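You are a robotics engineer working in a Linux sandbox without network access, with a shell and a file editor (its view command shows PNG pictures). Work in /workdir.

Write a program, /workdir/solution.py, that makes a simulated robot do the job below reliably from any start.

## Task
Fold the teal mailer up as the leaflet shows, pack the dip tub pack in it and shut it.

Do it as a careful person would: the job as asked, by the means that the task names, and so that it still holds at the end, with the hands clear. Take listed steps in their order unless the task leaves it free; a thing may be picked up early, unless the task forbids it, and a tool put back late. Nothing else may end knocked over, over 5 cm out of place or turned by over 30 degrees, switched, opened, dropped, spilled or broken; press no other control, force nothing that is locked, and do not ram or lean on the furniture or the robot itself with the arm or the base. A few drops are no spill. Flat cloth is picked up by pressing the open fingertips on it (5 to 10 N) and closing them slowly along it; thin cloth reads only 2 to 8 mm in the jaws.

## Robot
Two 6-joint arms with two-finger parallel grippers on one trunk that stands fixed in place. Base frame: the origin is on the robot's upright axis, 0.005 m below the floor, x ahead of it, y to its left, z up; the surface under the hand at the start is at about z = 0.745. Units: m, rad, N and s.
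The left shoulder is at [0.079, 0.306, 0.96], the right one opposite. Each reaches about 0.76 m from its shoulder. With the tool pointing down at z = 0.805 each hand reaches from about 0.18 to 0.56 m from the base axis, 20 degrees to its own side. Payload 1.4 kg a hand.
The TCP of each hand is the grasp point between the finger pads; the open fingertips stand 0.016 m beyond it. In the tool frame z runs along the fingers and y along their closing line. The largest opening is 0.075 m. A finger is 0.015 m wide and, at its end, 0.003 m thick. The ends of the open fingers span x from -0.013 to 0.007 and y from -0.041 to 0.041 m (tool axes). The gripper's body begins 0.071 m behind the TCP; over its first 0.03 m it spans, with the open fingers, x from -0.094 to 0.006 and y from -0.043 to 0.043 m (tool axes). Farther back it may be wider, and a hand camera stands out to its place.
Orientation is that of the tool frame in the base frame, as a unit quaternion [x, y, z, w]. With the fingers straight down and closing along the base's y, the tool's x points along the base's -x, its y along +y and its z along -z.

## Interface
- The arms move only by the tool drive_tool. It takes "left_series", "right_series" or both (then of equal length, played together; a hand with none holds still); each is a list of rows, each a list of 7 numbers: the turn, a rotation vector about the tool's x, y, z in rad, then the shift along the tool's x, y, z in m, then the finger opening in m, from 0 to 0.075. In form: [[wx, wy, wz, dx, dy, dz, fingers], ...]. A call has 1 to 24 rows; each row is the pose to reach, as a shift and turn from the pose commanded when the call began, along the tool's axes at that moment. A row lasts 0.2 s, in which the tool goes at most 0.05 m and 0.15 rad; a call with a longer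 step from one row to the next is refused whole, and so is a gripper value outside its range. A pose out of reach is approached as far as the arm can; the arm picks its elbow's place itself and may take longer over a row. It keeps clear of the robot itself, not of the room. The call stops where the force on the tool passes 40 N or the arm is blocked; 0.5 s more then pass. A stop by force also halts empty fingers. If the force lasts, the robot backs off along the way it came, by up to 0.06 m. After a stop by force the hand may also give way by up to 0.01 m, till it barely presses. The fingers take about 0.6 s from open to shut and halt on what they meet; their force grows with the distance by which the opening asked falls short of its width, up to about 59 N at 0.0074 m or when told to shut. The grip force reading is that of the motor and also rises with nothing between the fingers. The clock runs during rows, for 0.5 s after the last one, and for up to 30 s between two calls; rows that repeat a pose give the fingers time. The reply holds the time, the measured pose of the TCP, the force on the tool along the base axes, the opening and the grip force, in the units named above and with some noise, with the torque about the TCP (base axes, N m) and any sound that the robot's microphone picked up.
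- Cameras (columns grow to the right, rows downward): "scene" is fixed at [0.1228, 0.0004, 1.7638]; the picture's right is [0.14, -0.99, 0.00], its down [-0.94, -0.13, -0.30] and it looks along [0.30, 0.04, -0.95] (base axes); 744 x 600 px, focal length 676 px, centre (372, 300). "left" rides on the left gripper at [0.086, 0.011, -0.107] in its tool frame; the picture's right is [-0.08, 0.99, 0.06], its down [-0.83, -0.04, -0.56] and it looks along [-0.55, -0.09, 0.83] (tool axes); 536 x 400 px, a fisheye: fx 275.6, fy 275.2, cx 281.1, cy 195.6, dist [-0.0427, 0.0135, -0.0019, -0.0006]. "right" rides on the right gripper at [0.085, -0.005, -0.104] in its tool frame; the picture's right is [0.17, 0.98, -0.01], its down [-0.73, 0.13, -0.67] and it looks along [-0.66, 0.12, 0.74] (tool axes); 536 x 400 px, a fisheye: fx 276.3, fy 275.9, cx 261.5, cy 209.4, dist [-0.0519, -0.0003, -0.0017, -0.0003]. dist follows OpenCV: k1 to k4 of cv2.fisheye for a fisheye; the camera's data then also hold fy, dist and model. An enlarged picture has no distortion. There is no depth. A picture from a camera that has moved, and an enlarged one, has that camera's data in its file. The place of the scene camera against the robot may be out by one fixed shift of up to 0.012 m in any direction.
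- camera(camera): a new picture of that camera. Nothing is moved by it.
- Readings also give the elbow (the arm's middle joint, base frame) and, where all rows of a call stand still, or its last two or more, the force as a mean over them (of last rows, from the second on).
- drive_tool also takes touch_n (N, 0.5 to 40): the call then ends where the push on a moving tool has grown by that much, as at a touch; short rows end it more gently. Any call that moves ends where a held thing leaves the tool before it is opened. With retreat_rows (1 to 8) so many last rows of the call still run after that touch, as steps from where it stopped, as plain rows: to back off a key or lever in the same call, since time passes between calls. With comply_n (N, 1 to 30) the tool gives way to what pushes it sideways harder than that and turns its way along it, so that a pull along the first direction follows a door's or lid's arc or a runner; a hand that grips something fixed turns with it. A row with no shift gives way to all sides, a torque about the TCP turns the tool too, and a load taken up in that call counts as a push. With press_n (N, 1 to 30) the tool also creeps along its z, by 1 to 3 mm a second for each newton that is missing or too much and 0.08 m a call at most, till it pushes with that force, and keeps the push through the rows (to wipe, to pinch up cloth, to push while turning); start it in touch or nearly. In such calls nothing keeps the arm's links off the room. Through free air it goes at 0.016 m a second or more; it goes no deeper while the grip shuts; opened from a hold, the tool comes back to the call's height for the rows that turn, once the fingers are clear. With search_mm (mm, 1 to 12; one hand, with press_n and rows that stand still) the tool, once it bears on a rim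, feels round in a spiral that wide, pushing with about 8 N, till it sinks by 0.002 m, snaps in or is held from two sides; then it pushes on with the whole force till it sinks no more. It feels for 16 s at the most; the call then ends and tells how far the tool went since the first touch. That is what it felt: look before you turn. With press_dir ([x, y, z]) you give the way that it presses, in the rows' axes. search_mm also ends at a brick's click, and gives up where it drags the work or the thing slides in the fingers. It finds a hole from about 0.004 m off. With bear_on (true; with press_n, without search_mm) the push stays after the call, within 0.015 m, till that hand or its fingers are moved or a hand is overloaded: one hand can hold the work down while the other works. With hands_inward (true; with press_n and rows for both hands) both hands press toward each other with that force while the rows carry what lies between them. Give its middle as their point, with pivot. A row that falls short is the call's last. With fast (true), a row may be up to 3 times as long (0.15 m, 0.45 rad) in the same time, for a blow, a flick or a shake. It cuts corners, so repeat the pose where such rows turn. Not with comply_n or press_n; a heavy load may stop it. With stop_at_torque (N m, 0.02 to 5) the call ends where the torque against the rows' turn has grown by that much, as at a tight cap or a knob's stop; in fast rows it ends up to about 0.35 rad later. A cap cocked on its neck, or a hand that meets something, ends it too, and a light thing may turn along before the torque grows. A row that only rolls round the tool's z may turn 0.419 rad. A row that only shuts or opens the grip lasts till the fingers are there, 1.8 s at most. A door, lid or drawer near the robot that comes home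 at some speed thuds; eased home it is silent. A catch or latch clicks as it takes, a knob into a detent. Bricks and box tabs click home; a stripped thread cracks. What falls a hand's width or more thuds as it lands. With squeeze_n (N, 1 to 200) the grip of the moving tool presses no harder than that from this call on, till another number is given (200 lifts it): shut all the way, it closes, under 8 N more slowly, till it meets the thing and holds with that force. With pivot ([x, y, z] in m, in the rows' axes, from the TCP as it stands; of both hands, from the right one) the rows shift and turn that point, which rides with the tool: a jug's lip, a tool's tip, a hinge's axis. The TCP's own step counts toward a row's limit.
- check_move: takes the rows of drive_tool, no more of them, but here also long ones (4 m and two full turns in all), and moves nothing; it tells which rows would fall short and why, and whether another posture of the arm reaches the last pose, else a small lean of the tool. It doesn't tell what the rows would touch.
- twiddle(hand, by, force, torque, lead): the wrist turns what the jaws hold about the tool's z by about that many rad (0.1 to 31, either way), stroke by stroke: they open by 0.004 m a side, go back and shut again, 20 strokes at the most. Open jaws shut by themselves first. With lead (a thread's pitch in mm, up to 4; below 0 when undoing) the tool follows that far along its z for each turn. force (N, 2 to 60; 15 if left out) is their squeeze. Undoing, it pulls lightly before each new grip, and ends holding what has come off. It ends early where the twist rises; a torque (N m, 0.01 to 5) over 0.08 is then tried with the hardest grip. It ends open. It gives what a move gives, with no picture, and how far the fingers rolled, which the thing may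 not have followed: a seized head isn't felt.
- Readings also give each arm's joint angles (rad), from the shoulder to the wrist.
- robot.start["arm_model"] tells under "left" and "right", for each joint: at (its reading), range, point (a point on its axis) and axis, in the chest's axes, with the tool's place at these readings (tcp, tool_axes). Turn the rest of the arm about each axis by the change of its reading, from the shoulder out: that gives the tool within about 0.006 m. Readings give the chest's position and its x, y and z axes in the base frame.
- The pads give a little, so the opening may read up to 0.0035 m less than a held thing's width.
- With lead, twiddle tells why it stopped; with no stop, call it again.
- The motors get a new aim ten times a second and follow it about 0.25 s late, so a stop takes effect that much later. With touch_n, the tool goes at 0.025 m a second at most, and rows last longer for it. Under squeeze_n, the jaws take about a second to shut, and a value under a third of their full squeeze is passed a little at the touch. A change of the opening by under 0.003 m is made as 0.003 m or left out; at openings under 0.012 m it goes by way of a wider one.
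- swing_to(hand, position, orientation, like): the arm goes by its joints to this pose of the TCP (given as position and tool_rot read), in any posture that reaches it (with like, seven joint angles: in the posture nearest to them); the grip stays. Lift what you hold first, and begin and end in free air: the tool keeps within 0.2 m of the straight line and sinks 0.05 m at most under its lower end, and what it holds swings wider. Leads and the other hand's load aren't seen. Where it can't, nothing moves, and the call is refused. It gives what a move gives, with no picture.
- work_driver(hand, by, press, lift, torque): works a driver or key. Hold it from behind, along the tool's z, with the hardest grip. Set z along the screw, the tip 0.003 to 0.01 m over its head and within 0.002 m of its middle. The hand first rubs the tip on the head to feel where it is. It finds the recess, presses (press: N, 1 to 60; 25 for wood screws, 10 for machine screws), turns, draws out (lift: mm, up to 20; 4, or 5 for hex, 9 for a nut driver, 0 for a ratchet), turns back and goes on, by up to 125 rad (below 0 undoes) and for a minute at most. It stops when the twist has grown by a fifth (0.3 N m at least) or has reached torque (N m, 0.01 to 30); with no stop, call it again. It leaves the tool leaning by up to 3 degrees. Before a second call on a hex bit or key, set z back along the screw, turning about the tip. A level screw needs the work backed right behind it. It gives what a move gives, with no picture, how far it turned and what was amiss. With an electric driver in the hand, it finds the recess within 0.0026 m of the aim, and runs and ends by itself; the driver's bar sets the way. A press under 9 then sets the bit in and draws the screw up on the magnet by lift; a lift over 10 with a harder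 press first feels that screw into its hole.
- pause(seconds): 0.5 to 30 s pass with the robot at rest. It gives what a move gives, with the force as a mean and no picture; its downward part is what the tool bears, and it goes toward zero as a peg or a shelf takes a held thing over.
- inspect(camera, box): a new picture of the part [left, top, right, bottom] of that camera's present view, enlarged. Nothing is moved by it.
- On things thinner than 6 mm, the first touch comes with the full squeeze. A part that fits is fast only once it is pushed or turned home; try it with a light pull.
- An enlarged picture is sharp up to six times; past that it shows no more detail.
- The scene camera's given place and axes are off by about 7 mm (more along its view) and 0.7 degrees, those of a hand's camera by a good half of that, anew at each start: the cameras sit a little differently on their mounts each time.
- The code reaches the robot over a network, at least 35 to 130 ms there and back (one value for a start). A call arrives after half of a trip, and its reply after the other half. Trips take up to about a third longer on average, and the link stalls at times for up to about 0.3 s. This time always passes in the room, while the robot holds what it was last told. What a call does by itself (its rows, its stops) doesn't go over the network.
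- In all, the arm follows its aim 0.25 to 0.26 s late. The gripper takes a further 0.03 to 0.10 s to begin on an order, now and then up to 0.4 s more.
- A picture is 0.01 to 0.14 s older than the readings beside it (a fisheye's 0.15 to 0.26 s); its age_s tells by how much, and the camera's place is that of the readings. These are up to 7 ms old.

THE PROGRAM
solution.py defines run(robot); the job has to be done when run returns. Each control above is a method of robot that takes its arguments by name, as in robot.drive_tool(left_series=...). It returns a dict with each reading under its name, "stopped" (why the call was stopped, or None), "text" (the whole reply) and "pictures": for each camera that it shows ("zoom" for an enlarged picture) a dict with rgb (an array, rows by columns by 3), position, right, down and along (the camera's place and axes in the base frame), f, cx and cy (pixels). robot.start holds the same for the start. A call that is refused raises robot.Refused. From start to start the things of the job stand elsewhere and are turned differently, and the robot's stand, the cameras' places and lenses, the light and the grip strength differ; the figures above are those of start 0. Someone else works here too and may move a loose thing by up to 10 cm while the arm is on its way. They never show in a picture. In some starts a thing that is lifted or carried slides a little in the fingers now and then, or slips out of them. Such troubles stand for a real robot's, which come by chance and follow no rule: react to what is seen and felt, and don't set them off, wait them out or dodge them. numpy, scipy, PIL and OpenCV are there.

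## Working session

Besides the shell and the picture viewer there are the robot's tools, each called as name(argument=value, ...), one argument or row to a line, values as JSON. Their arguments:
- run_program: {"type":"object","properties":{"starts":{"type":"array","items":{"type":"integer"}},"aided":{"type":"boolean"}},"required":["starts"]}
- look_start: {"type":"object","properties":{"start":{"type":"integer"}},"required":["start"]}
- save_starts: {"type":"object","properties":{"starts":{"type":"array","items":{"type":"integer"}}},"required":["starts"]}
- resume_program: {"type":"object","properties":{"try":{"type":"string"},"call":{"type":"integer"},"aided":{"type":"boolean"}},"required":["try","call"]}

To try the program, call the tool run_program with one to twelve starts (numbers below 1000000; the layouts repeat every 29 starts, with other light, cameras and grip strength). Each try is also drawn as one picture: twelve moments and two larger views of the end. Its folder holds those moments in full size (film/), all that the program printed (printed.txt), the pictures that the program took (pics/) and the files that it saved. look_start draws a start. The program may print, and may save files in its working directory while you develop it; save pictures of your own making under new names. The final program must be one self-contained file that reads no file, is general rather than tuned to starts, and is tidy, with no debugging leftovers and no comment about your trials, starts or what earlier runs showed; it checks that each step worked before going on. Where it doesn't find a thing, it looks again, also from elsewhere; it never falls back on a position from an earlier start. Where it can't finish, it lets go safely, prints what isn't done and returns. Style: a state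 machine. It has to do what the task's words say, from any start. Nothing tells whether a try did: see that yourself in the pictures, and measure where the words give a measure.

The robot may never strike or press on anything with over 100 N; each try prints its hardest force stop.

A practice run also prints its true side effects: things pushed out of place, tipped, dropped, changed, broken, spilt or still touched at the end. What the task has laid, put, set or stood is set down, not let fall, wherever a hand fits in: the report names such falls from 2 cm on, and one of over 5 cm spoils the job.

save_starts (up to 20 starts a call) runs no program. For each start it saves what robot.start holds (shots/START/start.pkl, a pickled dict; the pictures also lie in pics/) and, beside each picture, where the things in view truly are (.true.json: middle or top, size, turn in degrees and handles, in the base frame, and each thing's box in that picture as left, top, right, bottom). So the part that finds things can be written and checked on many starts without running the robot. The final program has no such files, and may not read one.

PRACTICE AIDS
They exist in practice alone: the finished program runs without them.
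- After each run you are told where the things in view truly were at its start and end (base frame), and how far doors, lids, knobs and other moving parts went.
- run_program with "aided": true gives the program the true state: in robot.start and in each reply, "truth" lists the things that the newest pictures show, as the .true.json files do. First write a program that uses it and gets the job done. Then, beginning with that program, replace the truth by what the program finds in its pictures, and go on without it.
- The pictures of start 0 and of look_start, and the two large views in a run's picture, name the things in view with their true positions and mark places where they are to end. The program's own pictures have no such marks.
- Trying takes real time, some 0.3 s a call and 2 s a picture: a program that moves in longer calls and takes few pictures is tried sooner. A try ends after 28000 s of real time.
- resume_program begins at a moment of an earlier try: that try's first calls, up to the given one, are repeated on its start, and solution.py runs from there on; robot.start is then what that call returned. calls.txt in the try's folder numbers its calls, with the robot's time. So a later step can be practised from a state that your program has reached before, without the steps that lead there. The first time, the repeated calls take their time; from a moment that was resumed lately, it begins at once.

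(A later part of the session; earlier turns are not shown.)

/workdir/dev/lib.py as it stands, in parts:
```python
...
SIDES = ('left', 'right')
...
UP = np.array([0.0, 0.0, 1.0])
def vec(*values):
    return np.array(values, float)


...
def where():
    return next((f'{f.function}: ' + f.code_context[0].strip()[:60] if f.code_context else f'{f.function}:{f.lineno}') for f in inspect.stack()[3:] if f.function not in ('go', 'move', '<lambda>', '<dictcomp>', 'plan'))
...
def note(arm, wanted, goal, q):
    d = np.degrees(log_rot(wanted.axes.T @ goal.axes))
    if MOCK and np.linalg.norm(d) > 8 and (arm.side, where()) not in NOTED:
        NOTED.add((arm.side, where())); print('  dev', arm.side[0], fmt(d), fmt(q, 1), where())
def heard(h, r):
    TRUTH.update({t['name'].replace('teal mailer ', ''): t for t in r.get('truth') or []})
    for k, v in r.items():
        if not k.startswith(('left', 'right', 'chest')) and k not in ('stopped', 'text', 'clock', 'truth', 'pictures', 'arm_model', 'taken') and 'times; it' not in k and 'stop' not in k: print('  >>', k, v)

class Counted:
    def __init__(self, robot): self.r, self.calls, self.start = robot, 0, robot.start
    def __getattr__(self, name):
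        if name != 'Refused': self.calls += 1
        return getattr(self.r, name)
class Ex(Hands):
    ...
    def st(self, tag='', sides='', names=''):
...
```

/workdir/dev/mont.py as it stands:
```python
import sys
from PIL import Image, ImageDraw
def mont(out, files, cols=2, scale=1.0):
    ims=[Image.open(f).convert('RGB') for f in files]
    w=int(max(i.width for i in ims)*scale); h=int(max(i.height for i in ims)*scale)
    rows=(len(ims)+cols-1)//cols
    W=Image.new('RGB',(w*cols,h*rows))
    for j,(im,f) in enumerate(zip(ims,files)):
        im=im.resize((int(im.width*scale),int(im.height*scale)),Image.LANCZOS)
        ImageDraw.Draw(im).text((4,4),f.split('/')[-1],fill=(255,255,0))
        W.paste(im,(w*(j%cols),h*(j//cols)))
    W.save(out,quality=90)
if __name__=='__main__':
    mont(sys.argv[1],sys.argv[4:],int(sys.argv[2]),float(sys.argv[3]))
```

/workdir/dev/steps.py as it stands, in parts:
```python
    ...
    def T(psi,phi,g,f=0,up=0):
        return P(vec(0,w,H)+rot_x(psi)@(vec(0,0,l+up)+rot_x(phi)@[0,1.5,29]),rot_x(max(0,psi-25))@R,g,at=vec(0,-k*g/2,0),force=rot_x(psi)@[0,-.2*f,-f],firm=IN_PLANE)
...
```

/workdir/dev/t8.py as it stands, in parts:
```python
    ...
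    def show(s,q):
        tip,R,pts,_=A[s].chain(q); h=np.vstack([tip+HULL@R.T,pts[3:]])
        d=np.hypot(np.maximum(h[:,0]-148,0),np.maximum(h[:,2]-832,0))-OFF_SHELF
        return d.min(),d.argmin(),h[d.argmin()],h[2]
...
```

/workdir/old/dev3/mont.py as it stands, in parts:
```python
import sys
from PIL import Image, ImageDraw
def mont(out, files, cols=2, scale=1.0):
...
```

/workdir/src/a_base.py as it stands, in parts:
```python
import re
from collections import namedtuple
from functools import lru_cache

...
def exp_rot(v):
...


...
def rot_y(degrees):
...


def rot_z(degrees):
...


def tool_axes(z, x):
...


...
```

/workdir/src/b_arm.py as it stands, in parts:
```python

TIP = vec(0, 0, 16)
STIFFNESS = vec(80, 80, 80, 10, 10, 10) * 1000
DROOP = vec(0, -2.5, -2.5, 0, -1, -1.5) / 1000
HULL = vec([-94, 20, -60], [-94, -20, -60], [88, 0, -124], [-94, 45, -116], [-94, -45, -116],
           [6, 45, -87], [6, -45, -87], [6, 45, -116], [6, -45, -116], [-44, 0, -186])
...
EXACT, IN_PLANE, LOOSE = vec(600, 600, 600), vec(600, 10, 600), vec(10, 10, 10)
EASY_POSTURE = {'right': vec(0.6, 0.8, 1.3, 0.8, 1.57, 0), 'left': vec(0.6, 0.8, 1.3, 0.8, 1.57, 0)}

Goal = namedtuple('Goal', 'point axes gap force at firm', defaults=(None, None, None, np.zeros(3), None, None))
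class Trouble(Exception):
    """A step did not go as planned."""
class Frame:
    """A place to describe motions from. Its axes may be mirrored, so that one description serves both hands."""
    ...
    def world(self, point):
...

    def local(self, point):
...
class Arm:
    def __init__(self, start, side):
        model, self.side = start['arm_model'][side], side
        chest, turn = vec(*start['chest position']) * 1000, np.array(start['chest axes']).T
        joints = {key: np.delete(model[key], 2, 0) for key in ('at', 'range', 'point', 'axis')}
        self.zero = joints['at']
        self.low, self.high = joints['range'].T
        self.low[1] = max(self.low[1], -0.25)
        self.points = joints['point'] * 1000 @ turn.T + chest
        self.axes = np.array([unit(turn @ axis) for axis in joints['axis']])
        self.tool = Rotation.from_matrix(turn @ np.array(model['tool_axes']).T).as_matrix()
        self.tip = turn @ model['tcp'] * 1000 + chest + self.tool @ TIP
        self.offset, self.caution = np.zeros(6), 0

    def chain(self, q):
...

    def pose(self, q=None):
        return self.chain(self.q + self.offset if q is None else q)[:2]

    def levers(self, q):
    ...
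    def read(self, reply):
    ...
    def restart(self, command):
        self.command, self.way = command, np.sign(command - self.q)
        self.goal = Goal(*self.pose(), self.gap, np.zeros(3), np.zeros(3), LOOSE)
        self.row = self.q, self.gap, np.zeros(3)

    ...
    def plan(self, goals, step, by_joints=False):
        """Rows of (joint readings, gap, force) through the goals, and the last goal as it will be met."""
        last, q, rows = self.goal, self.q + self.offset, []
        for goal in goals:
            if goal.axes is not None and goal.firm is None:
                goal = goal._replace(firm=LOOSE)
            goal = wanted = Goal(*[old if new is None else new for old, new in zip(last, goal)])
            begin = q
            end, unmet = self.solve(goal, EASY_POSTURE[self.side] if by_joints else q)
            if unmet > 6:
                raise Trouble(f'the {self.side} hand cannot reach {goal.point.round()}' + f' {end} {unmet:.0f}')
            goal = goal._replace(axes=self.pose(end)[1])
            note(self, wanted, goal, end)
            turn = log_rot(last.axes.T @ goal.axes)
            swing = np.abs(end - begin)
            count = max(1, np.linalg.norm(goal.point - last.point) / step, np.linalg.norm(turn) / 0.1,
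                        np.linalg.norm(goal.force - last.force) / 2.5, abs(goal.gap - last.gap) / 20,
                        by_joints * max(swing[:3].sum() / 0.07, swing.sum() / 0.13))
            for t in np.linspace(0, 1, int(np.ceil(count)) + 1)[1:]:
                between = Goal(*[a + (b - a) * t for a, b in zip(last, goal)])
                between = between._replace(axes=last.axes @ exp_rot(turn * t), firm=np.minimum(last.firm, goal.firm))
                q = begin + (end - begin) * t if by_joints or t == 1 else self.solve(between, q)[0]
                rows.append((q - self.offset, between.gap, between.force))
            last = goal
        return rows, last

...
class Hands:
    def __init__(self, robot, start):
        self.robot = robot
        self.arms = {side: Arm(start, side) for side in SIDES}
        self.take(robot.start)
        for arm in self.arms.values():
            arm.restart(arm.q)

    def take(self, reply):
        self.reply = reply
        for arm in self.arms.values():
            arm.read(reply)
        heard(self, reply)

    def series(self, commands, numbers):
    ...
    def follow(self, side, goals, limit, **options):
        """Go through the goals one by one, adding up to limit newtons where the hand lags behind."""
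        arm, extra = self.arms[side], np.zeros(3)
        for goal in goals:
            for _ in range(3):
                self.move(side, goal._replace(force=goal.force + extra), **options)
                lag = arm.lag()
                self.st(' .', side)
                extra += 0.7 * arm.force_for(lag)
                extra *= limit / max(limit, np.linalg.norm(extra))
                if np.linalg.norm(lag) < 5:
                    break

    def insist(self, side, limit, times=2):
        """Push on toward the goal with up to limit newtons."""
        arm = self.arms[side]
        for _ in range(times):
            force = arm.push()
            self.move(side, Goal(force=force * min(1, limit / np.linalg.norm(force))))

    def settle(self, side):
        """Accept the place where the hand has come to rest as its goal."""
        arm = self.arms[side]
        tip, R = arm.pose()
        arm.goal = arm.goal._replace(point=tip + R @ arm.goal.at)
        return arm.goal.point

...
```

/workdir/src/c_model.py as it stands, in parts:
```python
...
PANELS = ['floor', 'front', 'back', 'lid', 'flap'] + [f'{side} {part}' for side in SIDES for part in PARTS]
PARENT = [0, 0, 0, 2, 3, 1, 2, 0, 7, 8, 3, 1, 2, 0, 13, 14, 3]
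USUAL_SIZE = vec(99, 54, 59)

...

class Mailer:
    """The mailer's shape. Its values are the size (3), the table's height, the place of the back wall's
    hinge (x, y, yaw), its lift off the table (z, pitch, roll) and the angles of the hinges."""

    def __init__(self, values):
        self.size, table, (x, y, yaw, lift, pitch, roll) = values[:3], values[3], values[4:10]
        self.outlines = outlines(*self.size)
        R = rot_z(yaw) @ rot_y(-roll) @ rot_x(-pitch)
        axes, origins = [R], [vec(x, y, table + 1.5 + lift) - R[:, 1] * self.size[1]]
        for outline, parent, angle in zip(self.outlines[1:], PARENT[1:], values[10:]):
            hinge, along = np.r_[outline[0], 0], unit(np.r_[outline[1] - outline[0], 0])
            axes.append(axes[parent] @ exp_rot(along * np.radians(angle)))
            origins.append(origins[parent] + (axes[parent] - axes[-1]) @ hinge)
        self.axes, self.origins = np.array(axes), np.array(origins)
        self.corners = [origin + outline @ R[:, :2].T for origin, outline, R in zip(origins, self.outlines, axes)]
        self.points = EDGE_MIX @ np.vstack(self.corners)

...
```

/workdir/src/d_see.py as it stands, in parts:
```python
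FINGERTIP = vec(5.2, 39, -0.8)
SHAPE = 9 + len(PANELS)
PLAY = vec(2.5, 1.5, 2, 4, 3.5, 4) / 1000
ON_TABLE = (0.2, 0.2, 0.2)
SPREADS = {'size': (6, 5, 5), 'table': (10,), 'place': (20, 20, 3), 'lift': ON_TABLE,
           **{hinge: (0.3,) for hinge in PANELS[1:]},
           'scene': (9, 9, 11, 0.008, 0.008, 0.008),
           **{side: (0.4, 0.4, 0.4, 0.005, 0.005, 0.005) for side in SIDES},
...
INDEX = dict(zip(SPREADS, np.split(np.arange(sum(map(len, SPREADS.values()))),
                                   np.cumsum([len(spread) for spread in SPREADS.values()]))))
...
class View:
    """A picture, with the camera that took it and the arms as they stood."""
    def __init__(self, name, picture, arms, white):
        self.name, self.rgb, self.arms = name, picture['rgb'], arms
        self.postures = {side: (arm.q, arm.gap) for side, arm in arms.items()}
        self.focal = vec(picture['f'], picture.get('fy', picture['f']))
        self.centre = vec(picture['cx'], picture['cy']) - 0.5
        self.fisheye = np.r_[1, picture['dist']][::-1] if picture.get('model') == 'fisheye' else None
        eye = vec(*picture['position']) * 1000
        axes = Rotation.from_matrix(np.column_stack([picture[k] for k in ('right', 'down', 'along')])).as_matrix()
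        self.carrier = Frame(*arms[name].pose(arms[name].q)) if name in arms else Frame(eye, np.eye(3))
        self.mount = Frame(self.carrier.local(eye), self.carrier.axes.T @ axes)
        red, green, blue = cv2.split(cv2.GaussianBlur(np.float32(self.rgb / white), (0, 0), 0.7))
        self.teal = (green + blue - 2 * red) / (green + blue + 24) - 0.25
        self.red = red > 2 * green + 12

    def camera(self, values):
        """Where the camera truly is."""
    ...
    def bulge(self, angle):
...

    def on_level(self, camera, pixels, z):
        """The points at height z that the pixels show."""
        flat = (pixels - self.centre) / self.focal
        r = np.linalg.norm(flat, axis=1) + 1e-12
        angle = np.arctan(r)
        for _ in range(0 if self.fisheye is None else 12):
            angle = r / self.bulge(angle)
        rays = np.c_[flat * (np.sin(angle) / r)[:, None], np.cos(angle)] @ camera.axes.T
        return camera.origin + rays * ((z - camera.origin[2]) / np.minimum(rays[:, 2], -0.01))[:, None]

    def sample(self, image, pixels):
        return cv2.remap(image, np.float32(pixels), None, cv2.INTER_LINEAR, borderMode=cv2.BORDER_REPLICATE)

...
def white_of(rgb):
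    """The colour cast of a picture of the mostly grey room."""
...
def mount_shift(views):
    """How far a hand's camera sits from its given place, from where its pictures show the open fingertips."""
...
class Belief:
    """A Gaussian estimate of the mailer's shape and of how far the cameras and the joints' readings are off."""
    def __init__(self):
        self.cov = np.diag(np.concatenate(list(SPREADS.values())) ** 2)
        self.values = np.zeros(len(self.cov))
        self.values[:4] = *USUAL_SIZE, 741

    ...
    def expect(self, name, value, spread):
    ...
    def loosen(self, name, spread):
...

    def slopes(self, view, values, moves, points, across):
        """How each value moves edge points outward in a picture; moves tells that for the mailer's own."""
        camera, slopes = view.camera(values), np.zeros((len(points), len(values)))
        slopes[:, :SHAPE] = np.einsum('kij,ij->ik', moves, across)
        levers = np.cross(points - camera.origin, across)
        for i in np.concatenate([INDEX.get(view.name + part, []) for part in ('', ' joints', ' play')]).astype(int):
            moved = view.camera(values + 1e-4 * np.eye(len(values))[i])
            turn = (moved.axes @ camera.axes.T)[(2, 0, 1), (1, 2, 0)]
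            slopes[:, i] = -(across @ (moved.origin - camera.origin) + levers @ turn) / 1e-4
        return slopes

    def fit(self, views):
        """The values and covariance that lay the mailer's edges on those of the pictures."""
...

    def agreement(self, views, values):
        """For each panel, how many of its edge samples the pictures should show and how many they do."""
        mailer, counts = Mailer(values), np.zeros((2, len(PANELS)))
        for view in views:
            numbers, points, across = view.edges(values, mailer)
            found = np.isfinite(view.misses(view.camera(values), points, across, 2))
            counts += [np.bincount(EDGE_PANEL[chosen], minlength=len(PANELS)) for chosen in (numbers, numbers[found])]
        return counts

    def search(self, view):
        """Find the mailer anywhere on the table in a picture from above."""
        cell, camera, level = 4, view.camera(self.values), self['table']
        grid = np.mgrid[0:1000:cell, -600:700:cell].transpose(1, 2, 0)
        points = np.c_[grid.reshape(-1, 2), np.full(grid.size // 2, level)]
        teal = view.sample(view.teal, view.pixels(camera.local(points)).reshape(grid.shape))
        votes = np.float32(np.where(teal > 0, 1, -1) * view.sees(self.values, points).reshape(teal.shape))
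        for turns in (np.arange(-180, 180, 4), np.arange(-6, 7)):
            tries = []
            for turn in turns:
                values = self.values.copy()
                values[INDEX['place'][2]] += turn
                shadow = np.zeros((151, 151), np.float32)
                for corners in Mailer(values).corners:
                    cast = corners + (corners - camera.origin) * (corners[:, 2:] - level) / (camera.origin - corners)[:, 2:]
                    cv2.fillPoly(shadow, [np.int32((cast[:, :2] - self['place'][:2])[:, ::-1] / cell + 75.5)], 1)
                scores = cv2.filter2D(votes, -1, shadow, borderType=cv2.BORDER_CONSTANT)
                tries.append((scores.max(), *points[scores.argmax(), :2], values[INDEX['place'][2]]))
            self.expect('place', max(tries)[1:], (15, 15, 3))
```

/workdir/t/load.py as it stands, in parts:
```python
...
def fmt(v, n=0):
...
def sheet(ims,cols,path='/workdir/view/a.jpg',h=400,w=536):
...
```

View /workdir/view/layouts.jpg

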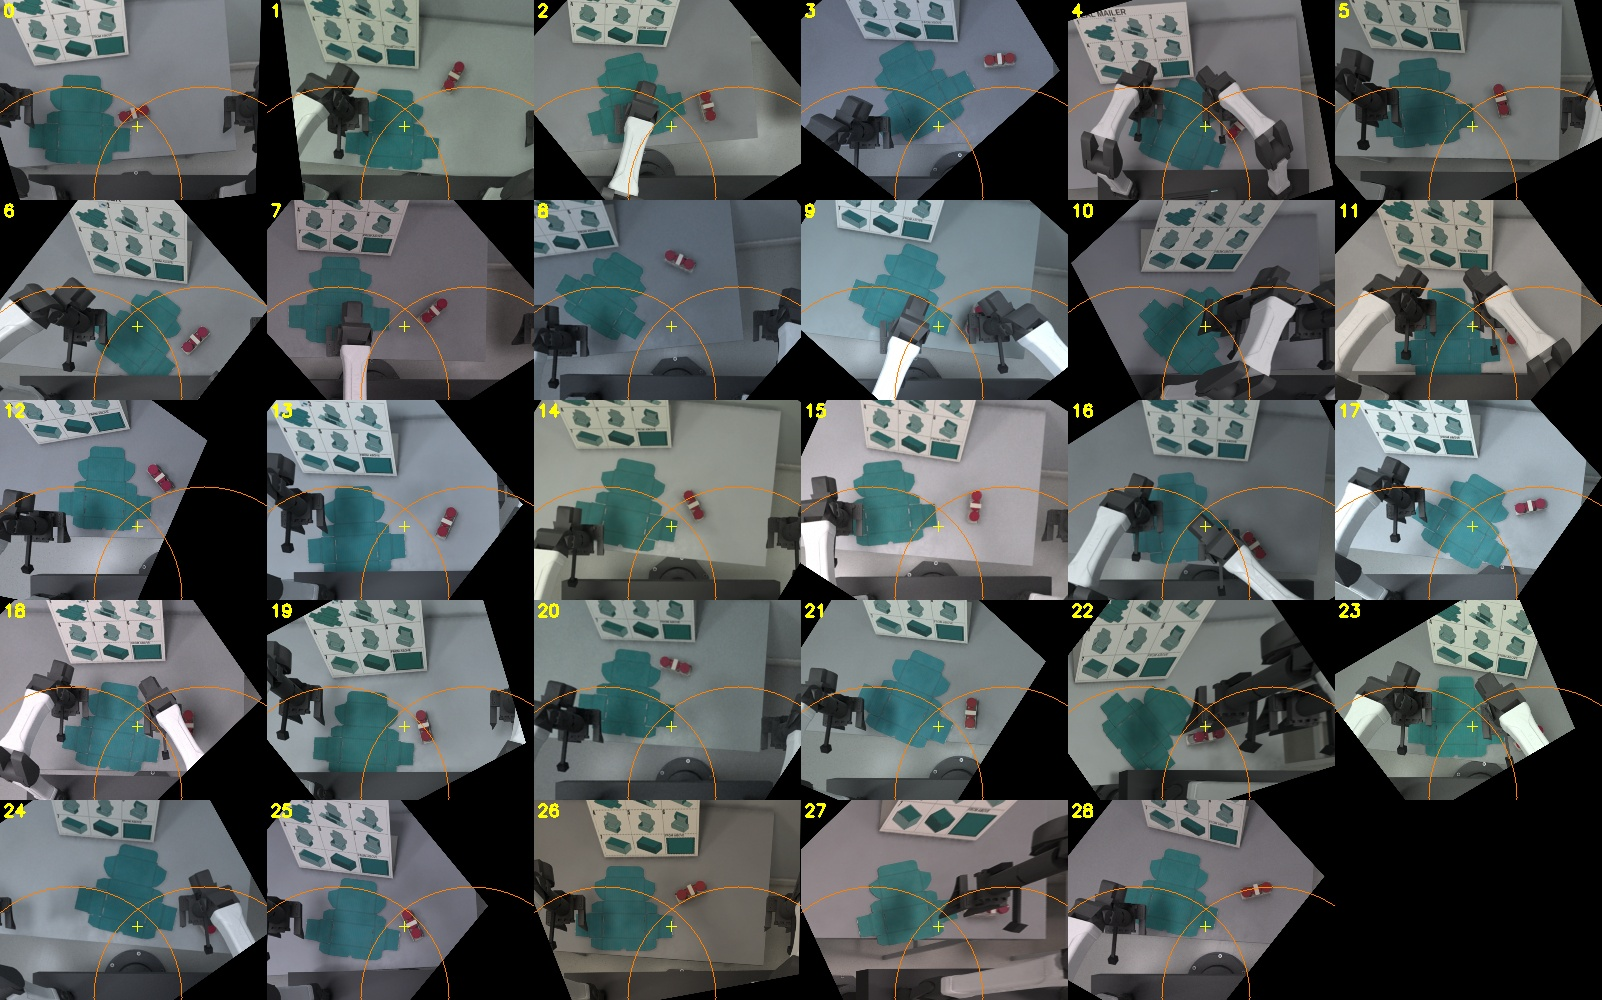

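```bash
cd /workdir && mkdir -p old/src1 && cp src/* old/src1/ && python3 - <<'E'
import re
p='src/b_arm.py'; s=open(p).read()
s=s.replace("""HULL = vec(""","""SAG = vec(0, 1.5, 1, 8, 8, 8) * 9e-6
HAND_CENTRE = vec(-35, 0, -116)
HULL = vec(""",1)
s=s.replace("EASY_POSTURE = {'right': vec(0.6, 0.8, 1.3, 0.8, 1.57, 0), 'left': vec(0.6, 0.8, 1.3, 0.8, 1.57, 0)}","EASY_POSTURE = vec(0.6, 0.8, 1.3, 0.8, 1.57, 0)")
s=s.replace("EASY_POSTURE[self.side]","EASY_POSTURE")
s=s.replace("""    def pose(self, q=None):
        return self.chain(self.q + self.offset if q is None else q)[:2]
""","""    def sag(self, q):
        \"\"\"How far the hand's weight bends the joints beyond their readings.\"\"\"
        tip, R, points, axes = self.chain(q)
        return -SAG * np.cross(axes, tip + R @ HAND_CENTRE - points)[:, 2]

    def true(self, q):
        return q + self.offset + self.sag(q)

    def pose(self, q=None):
        return self.chain(self.true(self.q) if q is None else q)[:2]

    def recalibrate(self, offset, table):
        self.offset, self.table = offset, table
        tip, R = self.pose(self.true(self.row[0]))
        self.goal = self.goal._replace(point=tip + R @ self.goal.at, axes=R)
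""")
s=s.replace("last, q, rows = self.goal, self.q + self.offset, []","last, q, rows = self.goal, self.true(self.q), []")
s=s.replace("goal = wanted = Goal(","goal = Goal(").replace("            note(self, wanted, goal, end)\n","")
s=s.replace("{goal.point.round()}' + f' {end} {unmet:.0f}')","{goal.point.round()}')")
s=s.replace("rows.append((q - self.offset, between.gap","rows.append((2 * q - self.true(q), between.gap")
s=s.replace("        heard(self, reply)\n","").replace("                self.st(' .', side)\n","")
s=re.sub(r" +print\('  (CHECK|STOP)'.*\n","",s)
s=s.replace("self.offset, self.caution = np.zeros(6), 0","self.offset, self.table, self.caution = np.zeros(6), USUAL_TABLE, 0")
s=s.replace("TIP = vec(0, 0, 16)","USUAL_TABLE = 741\nTIP = vec(0, 0, 16)")
open(p,'w').write(s)
p='src/c_model.py'; s=open(p).read()
s=s.replace('''class Mailer:
    """The mailer's shape. Its values are the size (3), the table's height, the place of the back wall's
    hinge (x, y, yaw), its lift off the table (z, pitch, roll) and the angles of the hinges."""
''','''def table_frame(height, slope_x, slope_y):
    """The base frame, brought up to the table top as the arms find it."""
    axes, middle = exp_rot([slope_y / 1000, -slope_x / 1000, 0]), vec(400, 0, 0)
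    return Frame(middle + height * UP - axes @ middle, axes)


class Mailer:
    """The mailer's shape. Its values are the size (3), the table's height and slopes, the place of the back
    wall's hinge (x, y, yaw), its lift off the table (z, pitch, roll) and the angles of the hinges."""
''')
s=s.replace("values[:3], values[3], values[4:10]","values[:3], table_frame(*values[3:6]), values[6:12]")
s=s.replace("R = rot_z(yaw) @ rot_y(-roll)","R = table.axes @ rot_z(yaw) @ rot_y(-roll)").replace("[vec(x, y, table + 1.5 + lift) - R","[table.world([x, y, 1.5 + lift]) - R").replace("values[10:]","values[12:]")
open(p,'w').write(s)
p='src/d_see.py'; s=open(p).read()
s=s.replace("SHAPE = 9 + len","SHAPE = 11 + len").replace("'table': (10,)","'table': (10, 10, 6)").replace("self.values[:4] = *USUAL_SIZE, 741","self.values[:9] = *USUAL_SIZE, USUAL_TABLE, 0, 0, 400, 0, -90")
s=s.replace("{side: (arm.q, arm.gap) for","{side: (arm.q + arm.sag(arm.q), arm.gap) for").replace("view.camera(self.values), self['table']","view.camera(self.values), self['table'][0]")
s=s.replace("'scene': (9, 9, 11, 0.008, 0.008, 0.008)","'scene': (14, 10, 11, 0.009, 0.012, 0.008)")
open(p,'w').write(s)
E
cat > t/t2.py <<'E'
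exec(open('/workdir/t/load.py').read())
k_=float(sys.argv[1]); PLAY=PLAY*[1,k_,k_,k_,k_,k_]
for n in (1,24,11):
    D=pickle.load(open(f'runs/027_start{n}/log.pkl','rb')); s=D['start']; m=[t for t in s['truth'] if t['name']=='teal mailer'][0]
    arms={k:Arm(s,k) for k in SIDES}
    for a in arms.values(): a.read(s)
    W={k:white_of(p['rgb']) for k,p in s['pictures'].items()}
    S=View('scene',s['pictures']['scene'],arms,W['scene']); V={k:[] for k in SIDES}
    for e in D['log']:
        for a in arms.values(): a.read(e['r'])
        V[e['side']].append(View(e['side'],e['pic'],arms,W[e['side']]))
    for sel in (slice(0,None,3),slice(1,None,3),slice(None)):
        b=Belief(); b.search(S); b.values,b.cov=b.fit([S])
        for k in SIDES: b.values[INDEX[k][:3]]=mount_shift(V[k][sel])
        ag=[]; pl=[]
        for vs in zip(V['left'][sel],V['right'][sel]):
            for k in SIDES: b.expect(k+' play',0,PLAY)
            b.values,b.cov=b.fit(vs); c=b.agreement(vs,b.values).sum(1); ag.append(c[1]/c[0])
        err=[]
        for k in SIDES:
          for v in V[k][2::3]:
            import copy; c=copy.deepcopy(b); c.cov=c.cov*1e-3; c.expect(k+' play',0,PLAY*4); x,_=c.fit([v]); q=v.postures[k][0]+b[k+' joints']
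            err.append(arms[k].pose(q+x[INDEX[k+' play']])[0]-arms[k].pose(q)[0])
        print(n,fmt(Mailer(b.values).origins[0]-np.array(m['centre'])*1000,1),fmt(b['table'][1:]),fmt(b['size']*[2,2,1],1),*[fmt(b[k+' joints']*1000) for k in SIDES],f'{min(ag):.2f}','rms',fmt(np.sqrt(np.mean(np.square(err),0)),1))
    print(m['size'],fmt(np.sqrt(np.diag(b.cov))[:9],1))
E
python3 t/t2.py 1 & python3 t/t2.py .6 > /tmp/o2; wait; cat /tmp/o2
ls runs/069_start1/pics | head; python3 dev/mont.py view/a.jpg 3 1 runs/069_start1/pics/*right.png $(ls runs/069_start1/pics/*scene.png | head -2| tail -1)
```

```text
1 [0.2 -1.7 -3.3] [-10 1] [191.7 102.2 53.8] [-10 6 -4 -2 -23 24] [6 0 6 -21 16 -36] 0.94 rms [0.8 1.1 0.7]
1 [0.9 -2.9 -1.5] [-6 2] [191.2 101.9 53.6] [-3 7 -14 4 -15 31] [-1 -5 11 -20 14 -34] 0.79 rms [1.1 1.5 0.7]
1 [-0.6 -1.4 -3.3] [-12 1] [191.6 102.1 53.7] [-11 8 -4 0 -23 28] [5 5 2 -18 12 -38] 0.78 rms [0.8 0.9 0.5]
[0.192, 0.102, 0.003] [0.2 0.1 0.1 1.3 4.4 3.4 1.1 0.9 0.2]
24 [-7.4 -0.8 -2.6] [-8 1] [206.0 115.1 58.0] [0 -1 2 20 6 28] [8 -1 1 14 7 -41] 0.95 rms [1.0 1.0 0.7]
24 [-7.2 -1.3 -2.3] [-7 0] [205.9 114.9 57.9] [1 1 2 18 7 32] [6 -1 1 16 11 -45] 0.92 rms [0.8 0.9 0.8]
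24 [-7.6 -0.6 -3.5] [-9 0] [205.5 114.8 57.9] [-1 2 4 18 4 31] [7 3 -2 15 7 -42] 0.92 rms [0.7 0.8 0.6]
[0.207, 0.115, 0.003] [0.2 0.1 0.1 1.4 4.5 3.4 1.0 1.2 0.1]
11 [-10.2 0.1 -2.1] [-3 0] [202.7 110.4 64.6] [-7 1 10 21 -2 18] [20 -1 2 33 64 42] 0.89 rms [1.1 1.2 0.9]
11 [-13.0 0.1 0.0] [-4 -1] [201.7 110.0 64.2] [-8 -11 16 29 -5 13] [25 -4 -1 43 57 41] 0.96 rms [1.1 1.1 0.4]
11 [-13.1 0.0 -2.0] [-6 -1] [202.1 110.4 64.5] [-6 -6 18 20 -6 19] [24 -2 1 40 62 43] 0.89 rms [0.8 1.0 0.4]
[0.202, 0.11, 0.003] [0.2 0.1 0.1 1.3 4.3 3.3 1.0 0.8 0.2]
1 [-0.4 -1.8 -4.0] [-11 1] [191.8 102.3 53.8] [-11 8 -3 -3 -25 24] [7 1 8 -21 17 -36] 0.94 rms [0.9 1.1 0.6]
1 [1.0 -3.2 -1.3] [-6 3] [191.2 101.9 53.6] [-2 8 -17 7 -13 35] [-2 -5 10 -19 12 -37] 0.79 rms [1.2 1.5 0.7]
1 [-1.1 -1.4 -3.2] [-13 1] [191.4 102.0 53.7] [-10 9 -5 1 -24 29] [6 5 2 -17 12 -37] 0.79 rms [0.9 0.9 0.4]
[0.192, 0.102, 0.003] [0.2 0.1 0.1 1.1 4.1 3.3 0.9 0.8 0.1]
24 [-8.5 -0.5 -3.1] [-9 2] [205.9 115.1 58.0] [0 -1 4 21 4 28] [8 -1 4 12 5 -41] 0.95 rms [0.9 0.9 0.7]
24 [-7.9 -0.9 -2.3] [-9 1] [205.7 114.8 57.9] [0 2 1 21 5 33] [5 -1 0 17 7 -46] 0.92 rms [0.8 1.0 0.8]
24 [-7.9 -0.8 -2.9] [-9 1] [205.4 114.8 57.8] [0 0 5 18 5 31] [6 1 1 14 7 -41] 0.92 rms [0.7 0.8 0.5]
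[0.207, 0.115, 0.003] [0.2 0.1 0.1 1.2 4.2 3.3 0.8 1.0 0.1]
11 [-10.5 -0.1 -2.5] [-3 0] [202.7 110.4 64.6] [-5 3 10 20 -3 19] [20 -1 4 33 65 44] 0.90 rms [1.1 1.2 0.9]
11 [-13.8 0.1 -0.3] [-5 -2] [201.7 110.0 64.2] [-8 -12 19 28 -7 13] [26 -3 -1 44 57 40] 0.96 rms [1.1 1.1 0.4]
11 [-13.8 -0.0 -2.1] [-7 -2] [202.0 110.3 64.5] [-6 -6 21 18 -8 20] [25 -1 1 41 62 44] 0.89 rms [0.8 1.0 0.3]
[0.202, 0.11, 0.003] [0.2 0.1 0.1 1.1 4.1 3.3 0.8 0.7 0.1]
324_right.json
324_right.png
332_right.json
332_right.png
342_scene.json
342_scene.png
```

View /workdir/view/a.jpg

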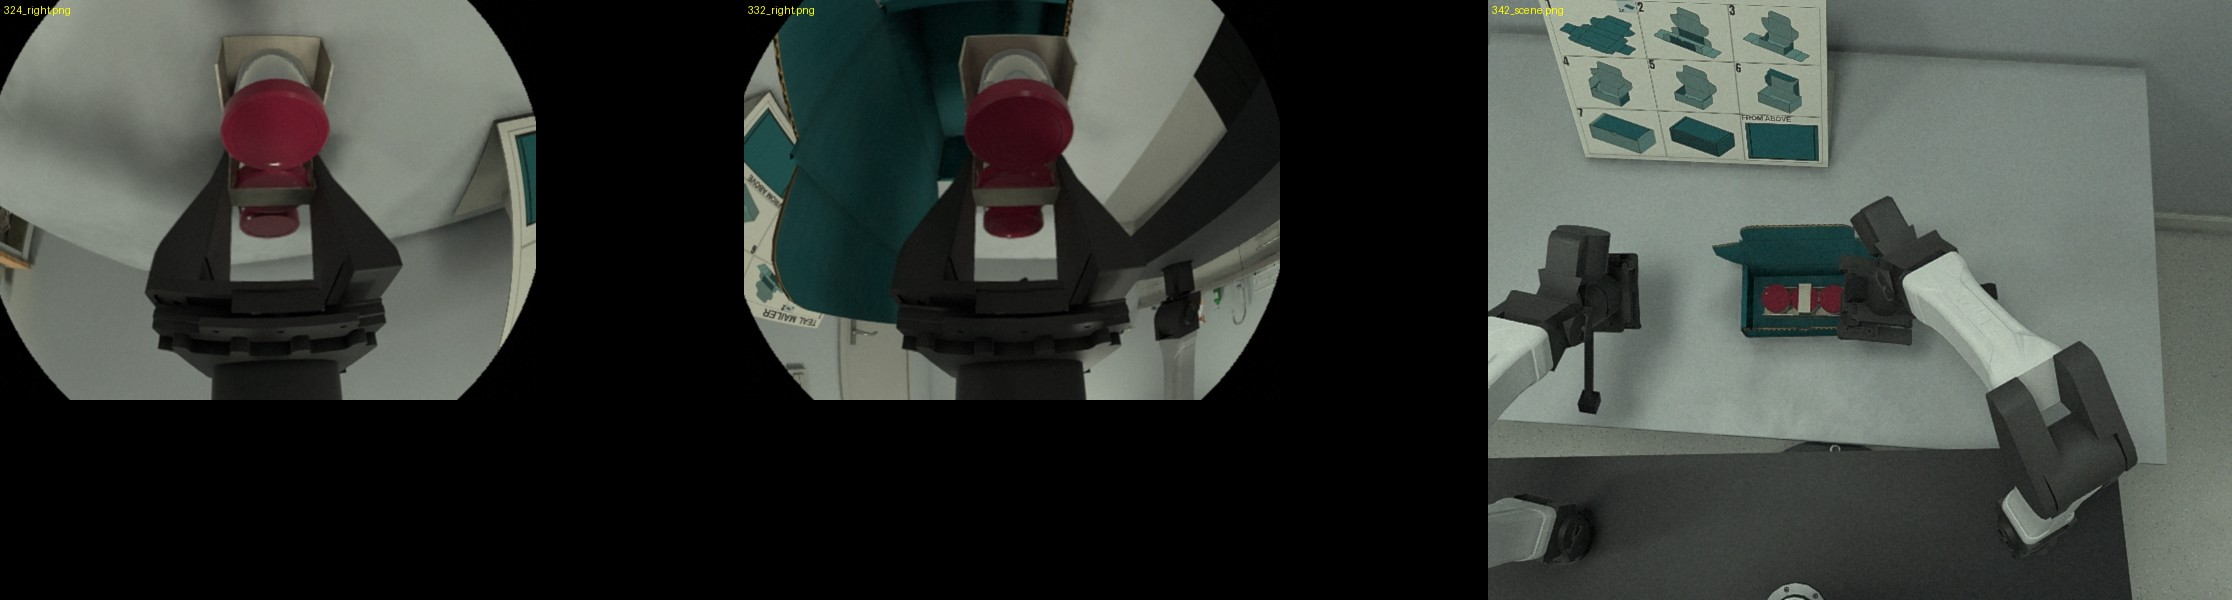

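```bash
cd /workdir && python3 - <<'E'
p='src/a_base.py'; s=open(p).read()
s=s.replace("from collections import namedtuple\nfrom functools import lru_cache","from collections import Counter, namedtuple\nfrom copy import deepcopy\nfrom functools import lru_cache, partial")
s+='''

def down(lean):
    """A tool that points down and closes along y. It leans outward (+x), where its camera is."""
    return tool_axes(rot_y(lean) @ -UP, [1, 0, 0])


def finger(axes, toward, gap):
    """The tip, in tool axes, of the finger that stands toward a direction."""
    return vec(0, gap / 2 * np.sign(axes[:, 1] @ toward), 0)
'''
open(p,'w').write(s)
p='src/b_arm.py'; s=open(p).read()
s=s.replace("""    def __init__(self, robot, start):
        self.robot = robot
        self.arms = {side: Arm(start, side) for side in SIDES}""","""    def __init__(self, robot):
        self.robot, self.clicks = robot, 0
        self.arms = {side: Arm(robot.start, side) for side in SIDES}""")
s=s.replace("""        self.reply = reply
""","""        self.reply = reply
        self.clicks += reply.get('heard', '').count('click')
""")
i=s.index("    def insist"); j=s.index("    def settle"); s=s[:i]+s[j:]
open(p,'w').write(s)
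p='src/d_see.py'; s=open(p).read()
i=s.index("    def on_level"); j=s.index("    def sample")
s=s[:i]+'''    def on_table(self, values, mask, height):
        """The places (x, y) at that height over the table which the marked pixels show."""
        camera, table = self.camera(values), table_frame(*values[INDEX['table']])
        flat = (np.argwhere(cv2.erode(np.uint8(mask), np.ones((3, 3))))[:, ::-1] - self.centre) / self.focal
        r = np.linalg.norm(flat, axis=1) + 1e-12
        angle = np.arctan(r)
        for _ in range(0 if self.fisheye is None else 12):
            angle = r / self.bulge(angle)
        rays = np.c_[flat * (np.sin(angle) / r)[:, None], np.cos(angle)] @ camera.axes.T @ table.axes
        eye = table.local(camera.origin)
        places = eye[:2] + rays[:, :2] * ((height - eye[2]) / np.minimum(rays[:, 2:], -0.01))
        return places[np.all(np.abs(places - (600, 50)) < (450, 600), 1)]

'''+s[j:]
s=s.replace("self.values[:9] = *USUAL_SIZE, USUAL_TABLE, 0, 0, 400, 0, -90","self.values[:9] = *USUAL_SIZE, USUAL_TABLE, -6, 0, 400, 0, -90\n        self.slop = dict.fromkeys(PANELS[1:], 0.3)").replace("'table': (10, 10, 6)","'table': (10, 7, 4)")
s=s.replace('''    def slopes(self''','''    def fold(self, hinges, angles, slop):
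        """Take these hinges to stand at these angles, and to move by about slop from one look to the next."""
        for hinge, angle in np.broadcast(hinges, angles):
            self.values[INDEX[hinge]], self.slop[hinge] = angle, slop

    def put(self, floor, shift, turn):
        """Take the mailer's floor to lie in that frame, give or take so many millimetres and degrees."""
        table = table_frame(*self['table'])
        x, y, z = table.local(floor.world([0, self['size'][1], 0]))
        yaw, roll, pitch = Rotation.from_matrix(table.axes.T @ floor.axes).as_euler('ZYX', degrees=True)
        self.expect('place', (x, y, yaw), (shift, shift, turn))
        self.expect('lift', (z - 1.5, -pitch, -roll), np.where([z > 3, abs(pitch) > 1, z > 3], (shift, turn, turn), ON_TABLE))

    def slopes(self''')
s=s.replace("def agreement(self, views, values):","def agreement(self, views, values, reach=2):").replace("points, across, 2))","points, across, reach))")
s=s.replace('''    def search(self''','''    def score(self, views, values, reach):
        shown, found = self.agreement(views, values, reach).sum(1)
        return found - 0.6 * (shown - found)

    def scan(self, views, values, hinge):
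        """How much better the pictures are met with this hinge at quite another angle, and that angle."""
        step = {'back': 2, 'lid': 2.5, 'outer': 3}.get(hinge.split()[-1], 5)
        trial, gains = values.copy(), []
        for angle in np.arange(-2 * step, 125, step):
            trial[INDEX[hinge]] = angle
            gains.append((self.score(views, trial, 4) - min(abs(angle - self[hinge]) / self.slop[hinge], 8), angle))
        return max(gains)[0] - self.score(views, values, 4), max(gains)[1]

    def update(self, views):
        """Take in new pictures if they show the mailer, and tell whether they do."""
        for side in SIDES:
            self.expect(side + ' play', 0, PLAY)
        for hinge, slop in self.slop.items():
            self.expect(hinge, self[hinge], slop)
        guess = deepcopy(self)
        for _ in range(5):
            values, cov = guess.fit(views)
            shown, found = guess.agreement(views, values) @ CARRIES.T
            doubtful = [hinge for hinge, missed, met in zip(PANELS, shown - found, found)
                        if self.slop.get(hinge, 0) >= 1 and missed > max(3, 0.6 * met)]
            gain, angle, hinge = max([(*guess.scan(views, values, hinge), hinge) for hinge in doubtful], default=(0, 0, 0))
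            if gain < 4:
                break
            guess.expect(hinge, angle, 3)
        if found[0] < 20 + 0.5 * shown[0]:
            return False
        self.values, self.cov = values, cov
        return True

    def search(self''')
s+='''

class Eyes:
    """Takes pictures and keeps the belief, and with it the arms' calibration, up to date."""

    def __init__(self, robot, hands):
        self.robot, self.hands, self.belief = robot, hands, Belief()
        self.white = {name: white_of(picture['rgb']) for name, picture in robot.start['pictures'].items()}
        self.overview = None

    def view(self, name, box=None):
        reply = self.robot.inspect(camera=name, box=box) if box else self.robot.camera(camera=name)
        return View(name, reply['pictures']['zoom' if box else name], self.hands.arms, self.white[name])

    def close_up(self):
        """The scene camera's picture of the mailer, enlarged."""
        values, view = self.belief.values, self.overview
        pixels = view.pixels(view.camera(values).local(Mailer(values).points))
        box = np.clip([pixels.min(0) - 30, pixels.max(0) + 30], 0, view.rgb.shape[1::-1])
        return self.view('scene', box.astype(int).ravel().tolist())

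    def take_in(self, views):
        if not self.belief.update(views):
            raise Trouble('the mailer does not look as expected')
        for side, arm in self.hands.arms.items():
            arm.recalibrate(self.belief[side + ' joints'] + self.belief[side + ' play'] / 2, self.belief['table'][0])

    def look(self, shift=4):
        """Measure the mailer, which may have shifted by some millimetres."""
        self.belief.loosen('place', (shift, shift, shift / 3))
        self.take_in([self.close_up(), *map(self.view, SIDES)])

    def find(self, *helpers):
        """Find the mailer wherever it is, with the help of those hands' cameras."""
        self.overview = self.view('scene')
        self.belief.search(self.overview)
        self.take_in([self.close_up(), *map(self.view, helpers)])

    def calibrate(self, pairs):
        """Learn the errors of both arms from pairs of their pictures of the flat blank."""
        for views in zip(*pairs):
            self.belief.values[INDEX[views[0].name][:3]] = mount_shift(views)
        for pair in pairs:
            self.take_in(pair)

    def pack(self, view):
        """The place (x, y, yaw) of the pack, if the picture shows all its red lids."""
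        red = view.on_table(self.belief.values, view.red, 37)
        for middle in red[::len(red) // 8 + 1]:
            near = np.float32(red[np.linalg.norm(red - middle, axis=1) < 140])
            (x, y), sides, yaw = cv2.minAreaRect(near)
            if 112 < max(sides) < 145 and 32 < min(sides) < 56:
                return vec(x, y, yaw + 90 * np.argmax(sides))
        return None

    def leaflet(self):
        """The outline on the table of the teal that is not the mailer's: the leaflet's drawings."""
        values = self.belief.values
        teal = self.overview.on_table(values, self.overview.teal > 0, 30)[::7]
        blank = cv2.convexHull(np.float32(Mailer(values).points[:, :2]))
        others = [p for p in teal if p[0] > self.belief['place'][0] and cv2.pointPolygonTest(blank, p, True) < -25]
        return cv2.convexHull(np.float32(others + [(2000, 0)]))
'''
open(p,'w').write(s)
p='src/c_model.py'; s=open(p).read()
s=s.replace("USUAL_SIZE = vec","CARRIES = np.linalg.matrix_power(np.eye(len(PANELS)) + np.eye(len(PANELS))[:, PARENT], 3) > 0\nUSUAL_SIZE = vec")
open(p,'w').write(s)
E
cat > t/t7.py <<'E'
exec(open('/workdir/t/load.py').read())
class Fake: pass
for n in range(int(sys.argv[1]),29,2):
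    s=pickle.load(open(f'shots/{n}/start.pkl','rb')); T={t['name']:t for t in json.load(open(glob.glob(f'shots/{n}/pics/*scene*.true.json')[0]))['things']}
    r=Fake(); r.start=s; r.camera=lambda camera:s; h=Hands(r); e=Eyes(r,h); e.overview=e.view('scene'); e.belief.search(e.overview)
    try: e.take_in([e.overview])
    except Trouble: print('  poor')
    p=e.pack(e.overview); t=T.get('dip tub pack'); m=T.get('teal mailer'); L=e.leaflet()[:,0]; M=Mailer(e.belief.values)
    d=M.origins[0][:2]-np.array(m['centre'][:2])*1000 if m else np.zeros(2)
    gap=-max(cv2.pointPolygonTest(L,q,True) for q in M.points[:,:2]); near=L[L[:,0]<L[:,0].min()+70]
    print(n,fmt(M.origins[0][:2]-d),f"{e.belief['place'][2]:.0f}",'pack',t and fmt([*np.array(t['centre'][:2])*1000,t['yaw']]),None if p is None or not t else fmt([*(p[:2]-d-np.array(t['centre'][:2])*1000),(p[2]-t['yaw']+90)%180-90]),'leaf',fmt([L[:,0].min(),near[:,1].min(),near[:,1].max(),gap]))
E
python3 t/t7.py 0 > /tmp/o1 & python3 t/t7.py 1 > /tmp/o2; wait; cat /tmp/o1 /tmp/o2 | sort -n
```

```text
0 [331 260] -92 pack [430 19 107] [0 -2 0] leaf [684 62 443 76]
1 [304 76] -94 pack [604 -197 151] [-3 -3 -1] leaf [643 -38 323 102]
2 [432 155] -77 pack [464 -153 -166] [0 0 0] leaf [741 36 408 34]
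3 [477 74] -62 pack [674 -263 -84] [-4 1 0] leaf [759 -66 308 19]
4 [312 120] -111 pack [367 -157 137] None leaf [592 78 449 16]
5 [400 217] -83 pack [483 -127 15] [-3 0 -1] leaf [711 56 430 32]
6 [303 27] -128 pack [323 -253 135] [0 -4 0] leaf [576 -200 113 47]
7 [432 291] -92 pack [461 -124 -47] [-3 3 -1] leaf [704 77 450 22]
8 [461 311] -122 pack [664 -42 66] None leaf [723 262 641 30]
9 [472 154] -111 pack [412 -168 -23] None leaf [765 44 220 23]
10 [326 118] -134 pack [486 -241 -45] None leaf [629 -132 246 70]
11 [269 107] -88 pack [363 -185 174] None leaf [626 -63 298 82]
12 [465 180] -93 pack [579 -75 39] [1 0 0] leaf [791 57 448 53]
13 [278 224] -87 pack [384 -180 -25] [3 1 1] leaf [610 54 437 52]
14 [411 212] -101 pack [480 -90 27] [-1 -2 0] leaf [737 24 403 61]
15 [414 236] -84 pack [466 -148 -6] [2 -1 0] leaf [677 -82 234 53]
16 [349 105] -84 pack [306 -215 -145] None leaf [680 -173 202 86]
17 [347 68] -120 pack [461 -249 102] [-1 2 0] leaf [685 -3 378 75]
18 [307 122] -99 pack [388 -218 -179] None leaf [674 -104 278 103]
19 [268 188] -94 pack [369 -80 14] [2 -3 -1] leaf [622 -79 306 91]
20 [470 197] -97 pack [666 -25 73] None leaf [765 -81 294 64]
21 [449 167] -114 pack [448 -139 -4] None leaf [762 -108 208 62]
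22 [342 318] -140 pack [330 29 -80] [-2 5 -1] leaf [582 178 547 31]
23 [355 74] -90 pack [336 -248 127] None leaf [611 -239 -54 47]
24 [440 63] -103 pack [388 -281 33] None leaf [759 -51 280 23]
25 [336 212] -97 pack [371 -57 -155] [4 0 1] leaf [603 73 391 27]
26 [378 218] -91 pack [520 -86 -66] [3 3 1] leaf [696 -95 281 59]
27 [402 172] -79 pack [427 -145 -92] None leaf [764 -174 176 129]
28 [450 156] -103 pack [528 -228 104] [-2 -3 0] leaf [739 -135 38 80]
```

```bash
cd /workdir && ls -la src t && cat > t/t8.py <<'E'
exec(open('/workdir/t/load.py').read())
ims=[]
for n in (8,20,21,9,22,3,6,25):
    s=pickle.load(open(f'shots/{n}/start.pkl','rb')); T={t['name']:t for t in json.load(open(glob.glob(f'shots/{n}/pics/*scene*.true.json')[0]))['things']}
    rgb=s['pictures']['scene']['rgb']; W=white_of(rgb); l,t,r,b=T['dip tub pack']['box']; cx,cy=(l+r)//2,(t+b)//2
    c=np.float32(rgb/W)[max(0,cy-55):cy+55,cx-55:cx+55]; R,G,B=cv2.split(cv2.GaussianBlur(c,(0,0),.7)); m=R>1.3*G+8
    print(n,fmt(W,2),fmt(np.median(c[m],0)),fmt(np.percentile(((R-12)/G)[m],[10,50,90]),2))
    ims+=[cv2.resize(np.uint8(np.clip(np.hstack([c,np.dstack([R>2*G+12,R>1.45*G+10,m])*255.]),0,255)),None,fx=2,fy=2,interpolation=cv2.INTER_NEAREST)]
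sheet(ims,4,h=220,w=440)
E
python3 t/t8.py
```

```text
src:
total 56
drwxr-xr-x  2 agent agent  4096 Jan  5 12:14 .
drwxr-xr-x 11 agent agent  4096 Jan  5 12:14 ..
-rw-r--r--  1 agent agent  1821 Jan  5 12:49 a_base.py
-rw-r--r--  1 agent agent 13972 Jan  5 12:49 b_arm.py
-rw-r--r--  1 agent agent  7004 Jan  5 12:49 c_model.py
-rw-r--r--  1 agent agent 18788 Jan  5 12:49 d_see.py

t:
total 40
drwxr-xr-x  2 agent agent 4096 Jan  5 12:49 .
drwxr-xr-x 11 agent agent 4096 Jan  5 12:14 ..
-rw-r--r--  1 agent agent 1143 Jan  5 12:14 load.py
-rw-r--r--  1 agent agent 1087 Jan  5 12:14 t1.py
-rw-r--r--  1 agent agent 1605 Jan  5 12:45 t2.py
-rw-r--r--  1 agent agent 2192 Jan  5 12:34 t3.py
-rw-r--r--  1 agent agent 2107 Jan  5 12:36 t4.py
-rw-r--r--  1 agent agent 2501 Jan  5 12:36 t5.py
-rw-r--r--  1 agent agent  465 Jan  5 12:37 t6.py
-rw-r--r--  1 agent agent 1049 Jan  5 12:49 t7.py
8 [0.91 1.00 1.09] [106 43 55] [1.48 2.16 2.26]
20 [0.95 1.02 1.02] [107 45 56] [1.39 2.12 2.28]
21 [0.96 1.02 1.02] [114 49 53] [1.53 2.00 2.23]
9 [0.91 1.02 1.08] [97 38 53] [1.32 1.91 2.52]
22 [0.98 1.02 1.00] [79 35 44] [1.43 2.00 2.34]
3 [0.91 0.98 1.11] [124 53 55] [1.57 2.11 2.20]
6 [0.97 1.00 1.03] [120 45 65] [1.56 2.41 2.55]
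25 [0.97 0.97 1.06] [127 43 56] [1.59 2.60 2.84]
```

View /workdir/view/a.jpg

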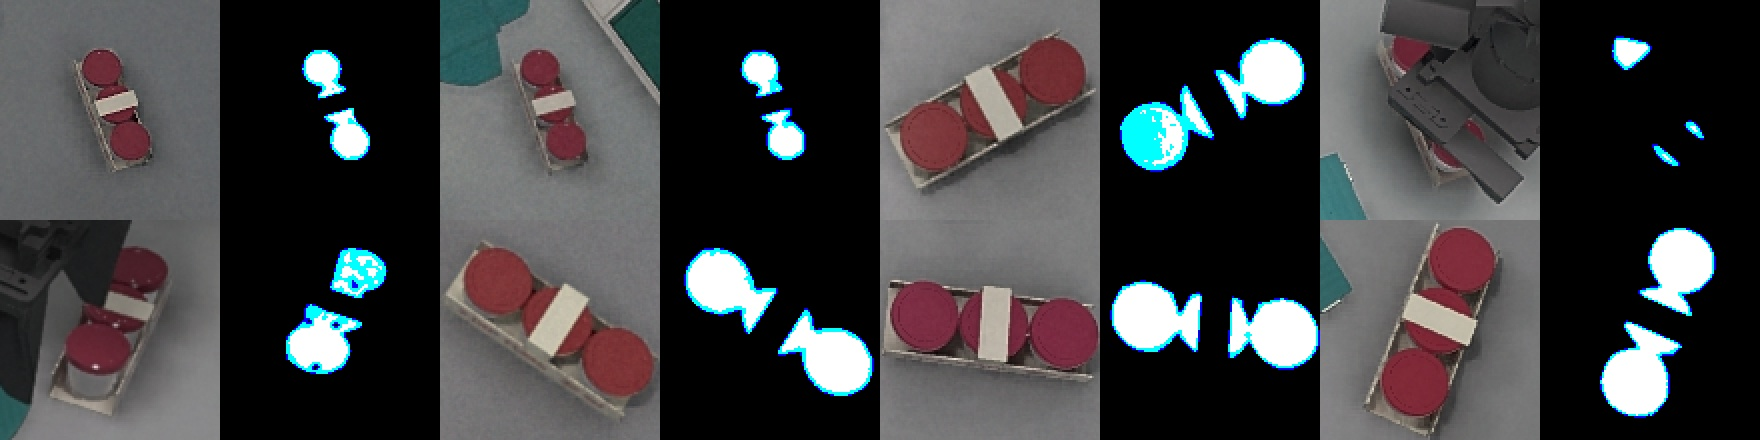

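```bash
cd /workdir && sed -i 's/self.red = red > 2 \* green + 12/self.red = (red > 1.45 * green + 10) \& (blue > 0.8 * green)/' src/d_see.py; python3 t/t7.py 0 > /tmp/o1 & cd /workdir; sleep 1; python3 t/t7.py 1 > /tmp/o2; wait; cat /tmp/o1 /tmp/o2 | sort -n | sed 's/ \[.*pack \[[^]]*\]//; s/ leaf.*//' | tr '\n' ';'
```

```text
0 [0 -2 0];1 [-3 -3 0];2 [0 1 0];3 [-3 1 -1];4 None;5 [-3 0 -1];6 [0 -4 0];7 [-3 3 -1];8 [-5 -4 0];9 [-1 -1 1];10 None;11 None;12 [1 0 0];13 [3 1 0];14 [-1 -2 0];15 [2 0 0];16 [-1 0 0];17 [-1 2 0];18 None;19 [2 -2 0];20 [-3 -3 -1];21 [-1 2 -1];22 [-1 4 0];23 [-4 -4 2];24 None;25 [4 0 1];26 [3 3 1];27 None;28 [-2 -3 0];
```

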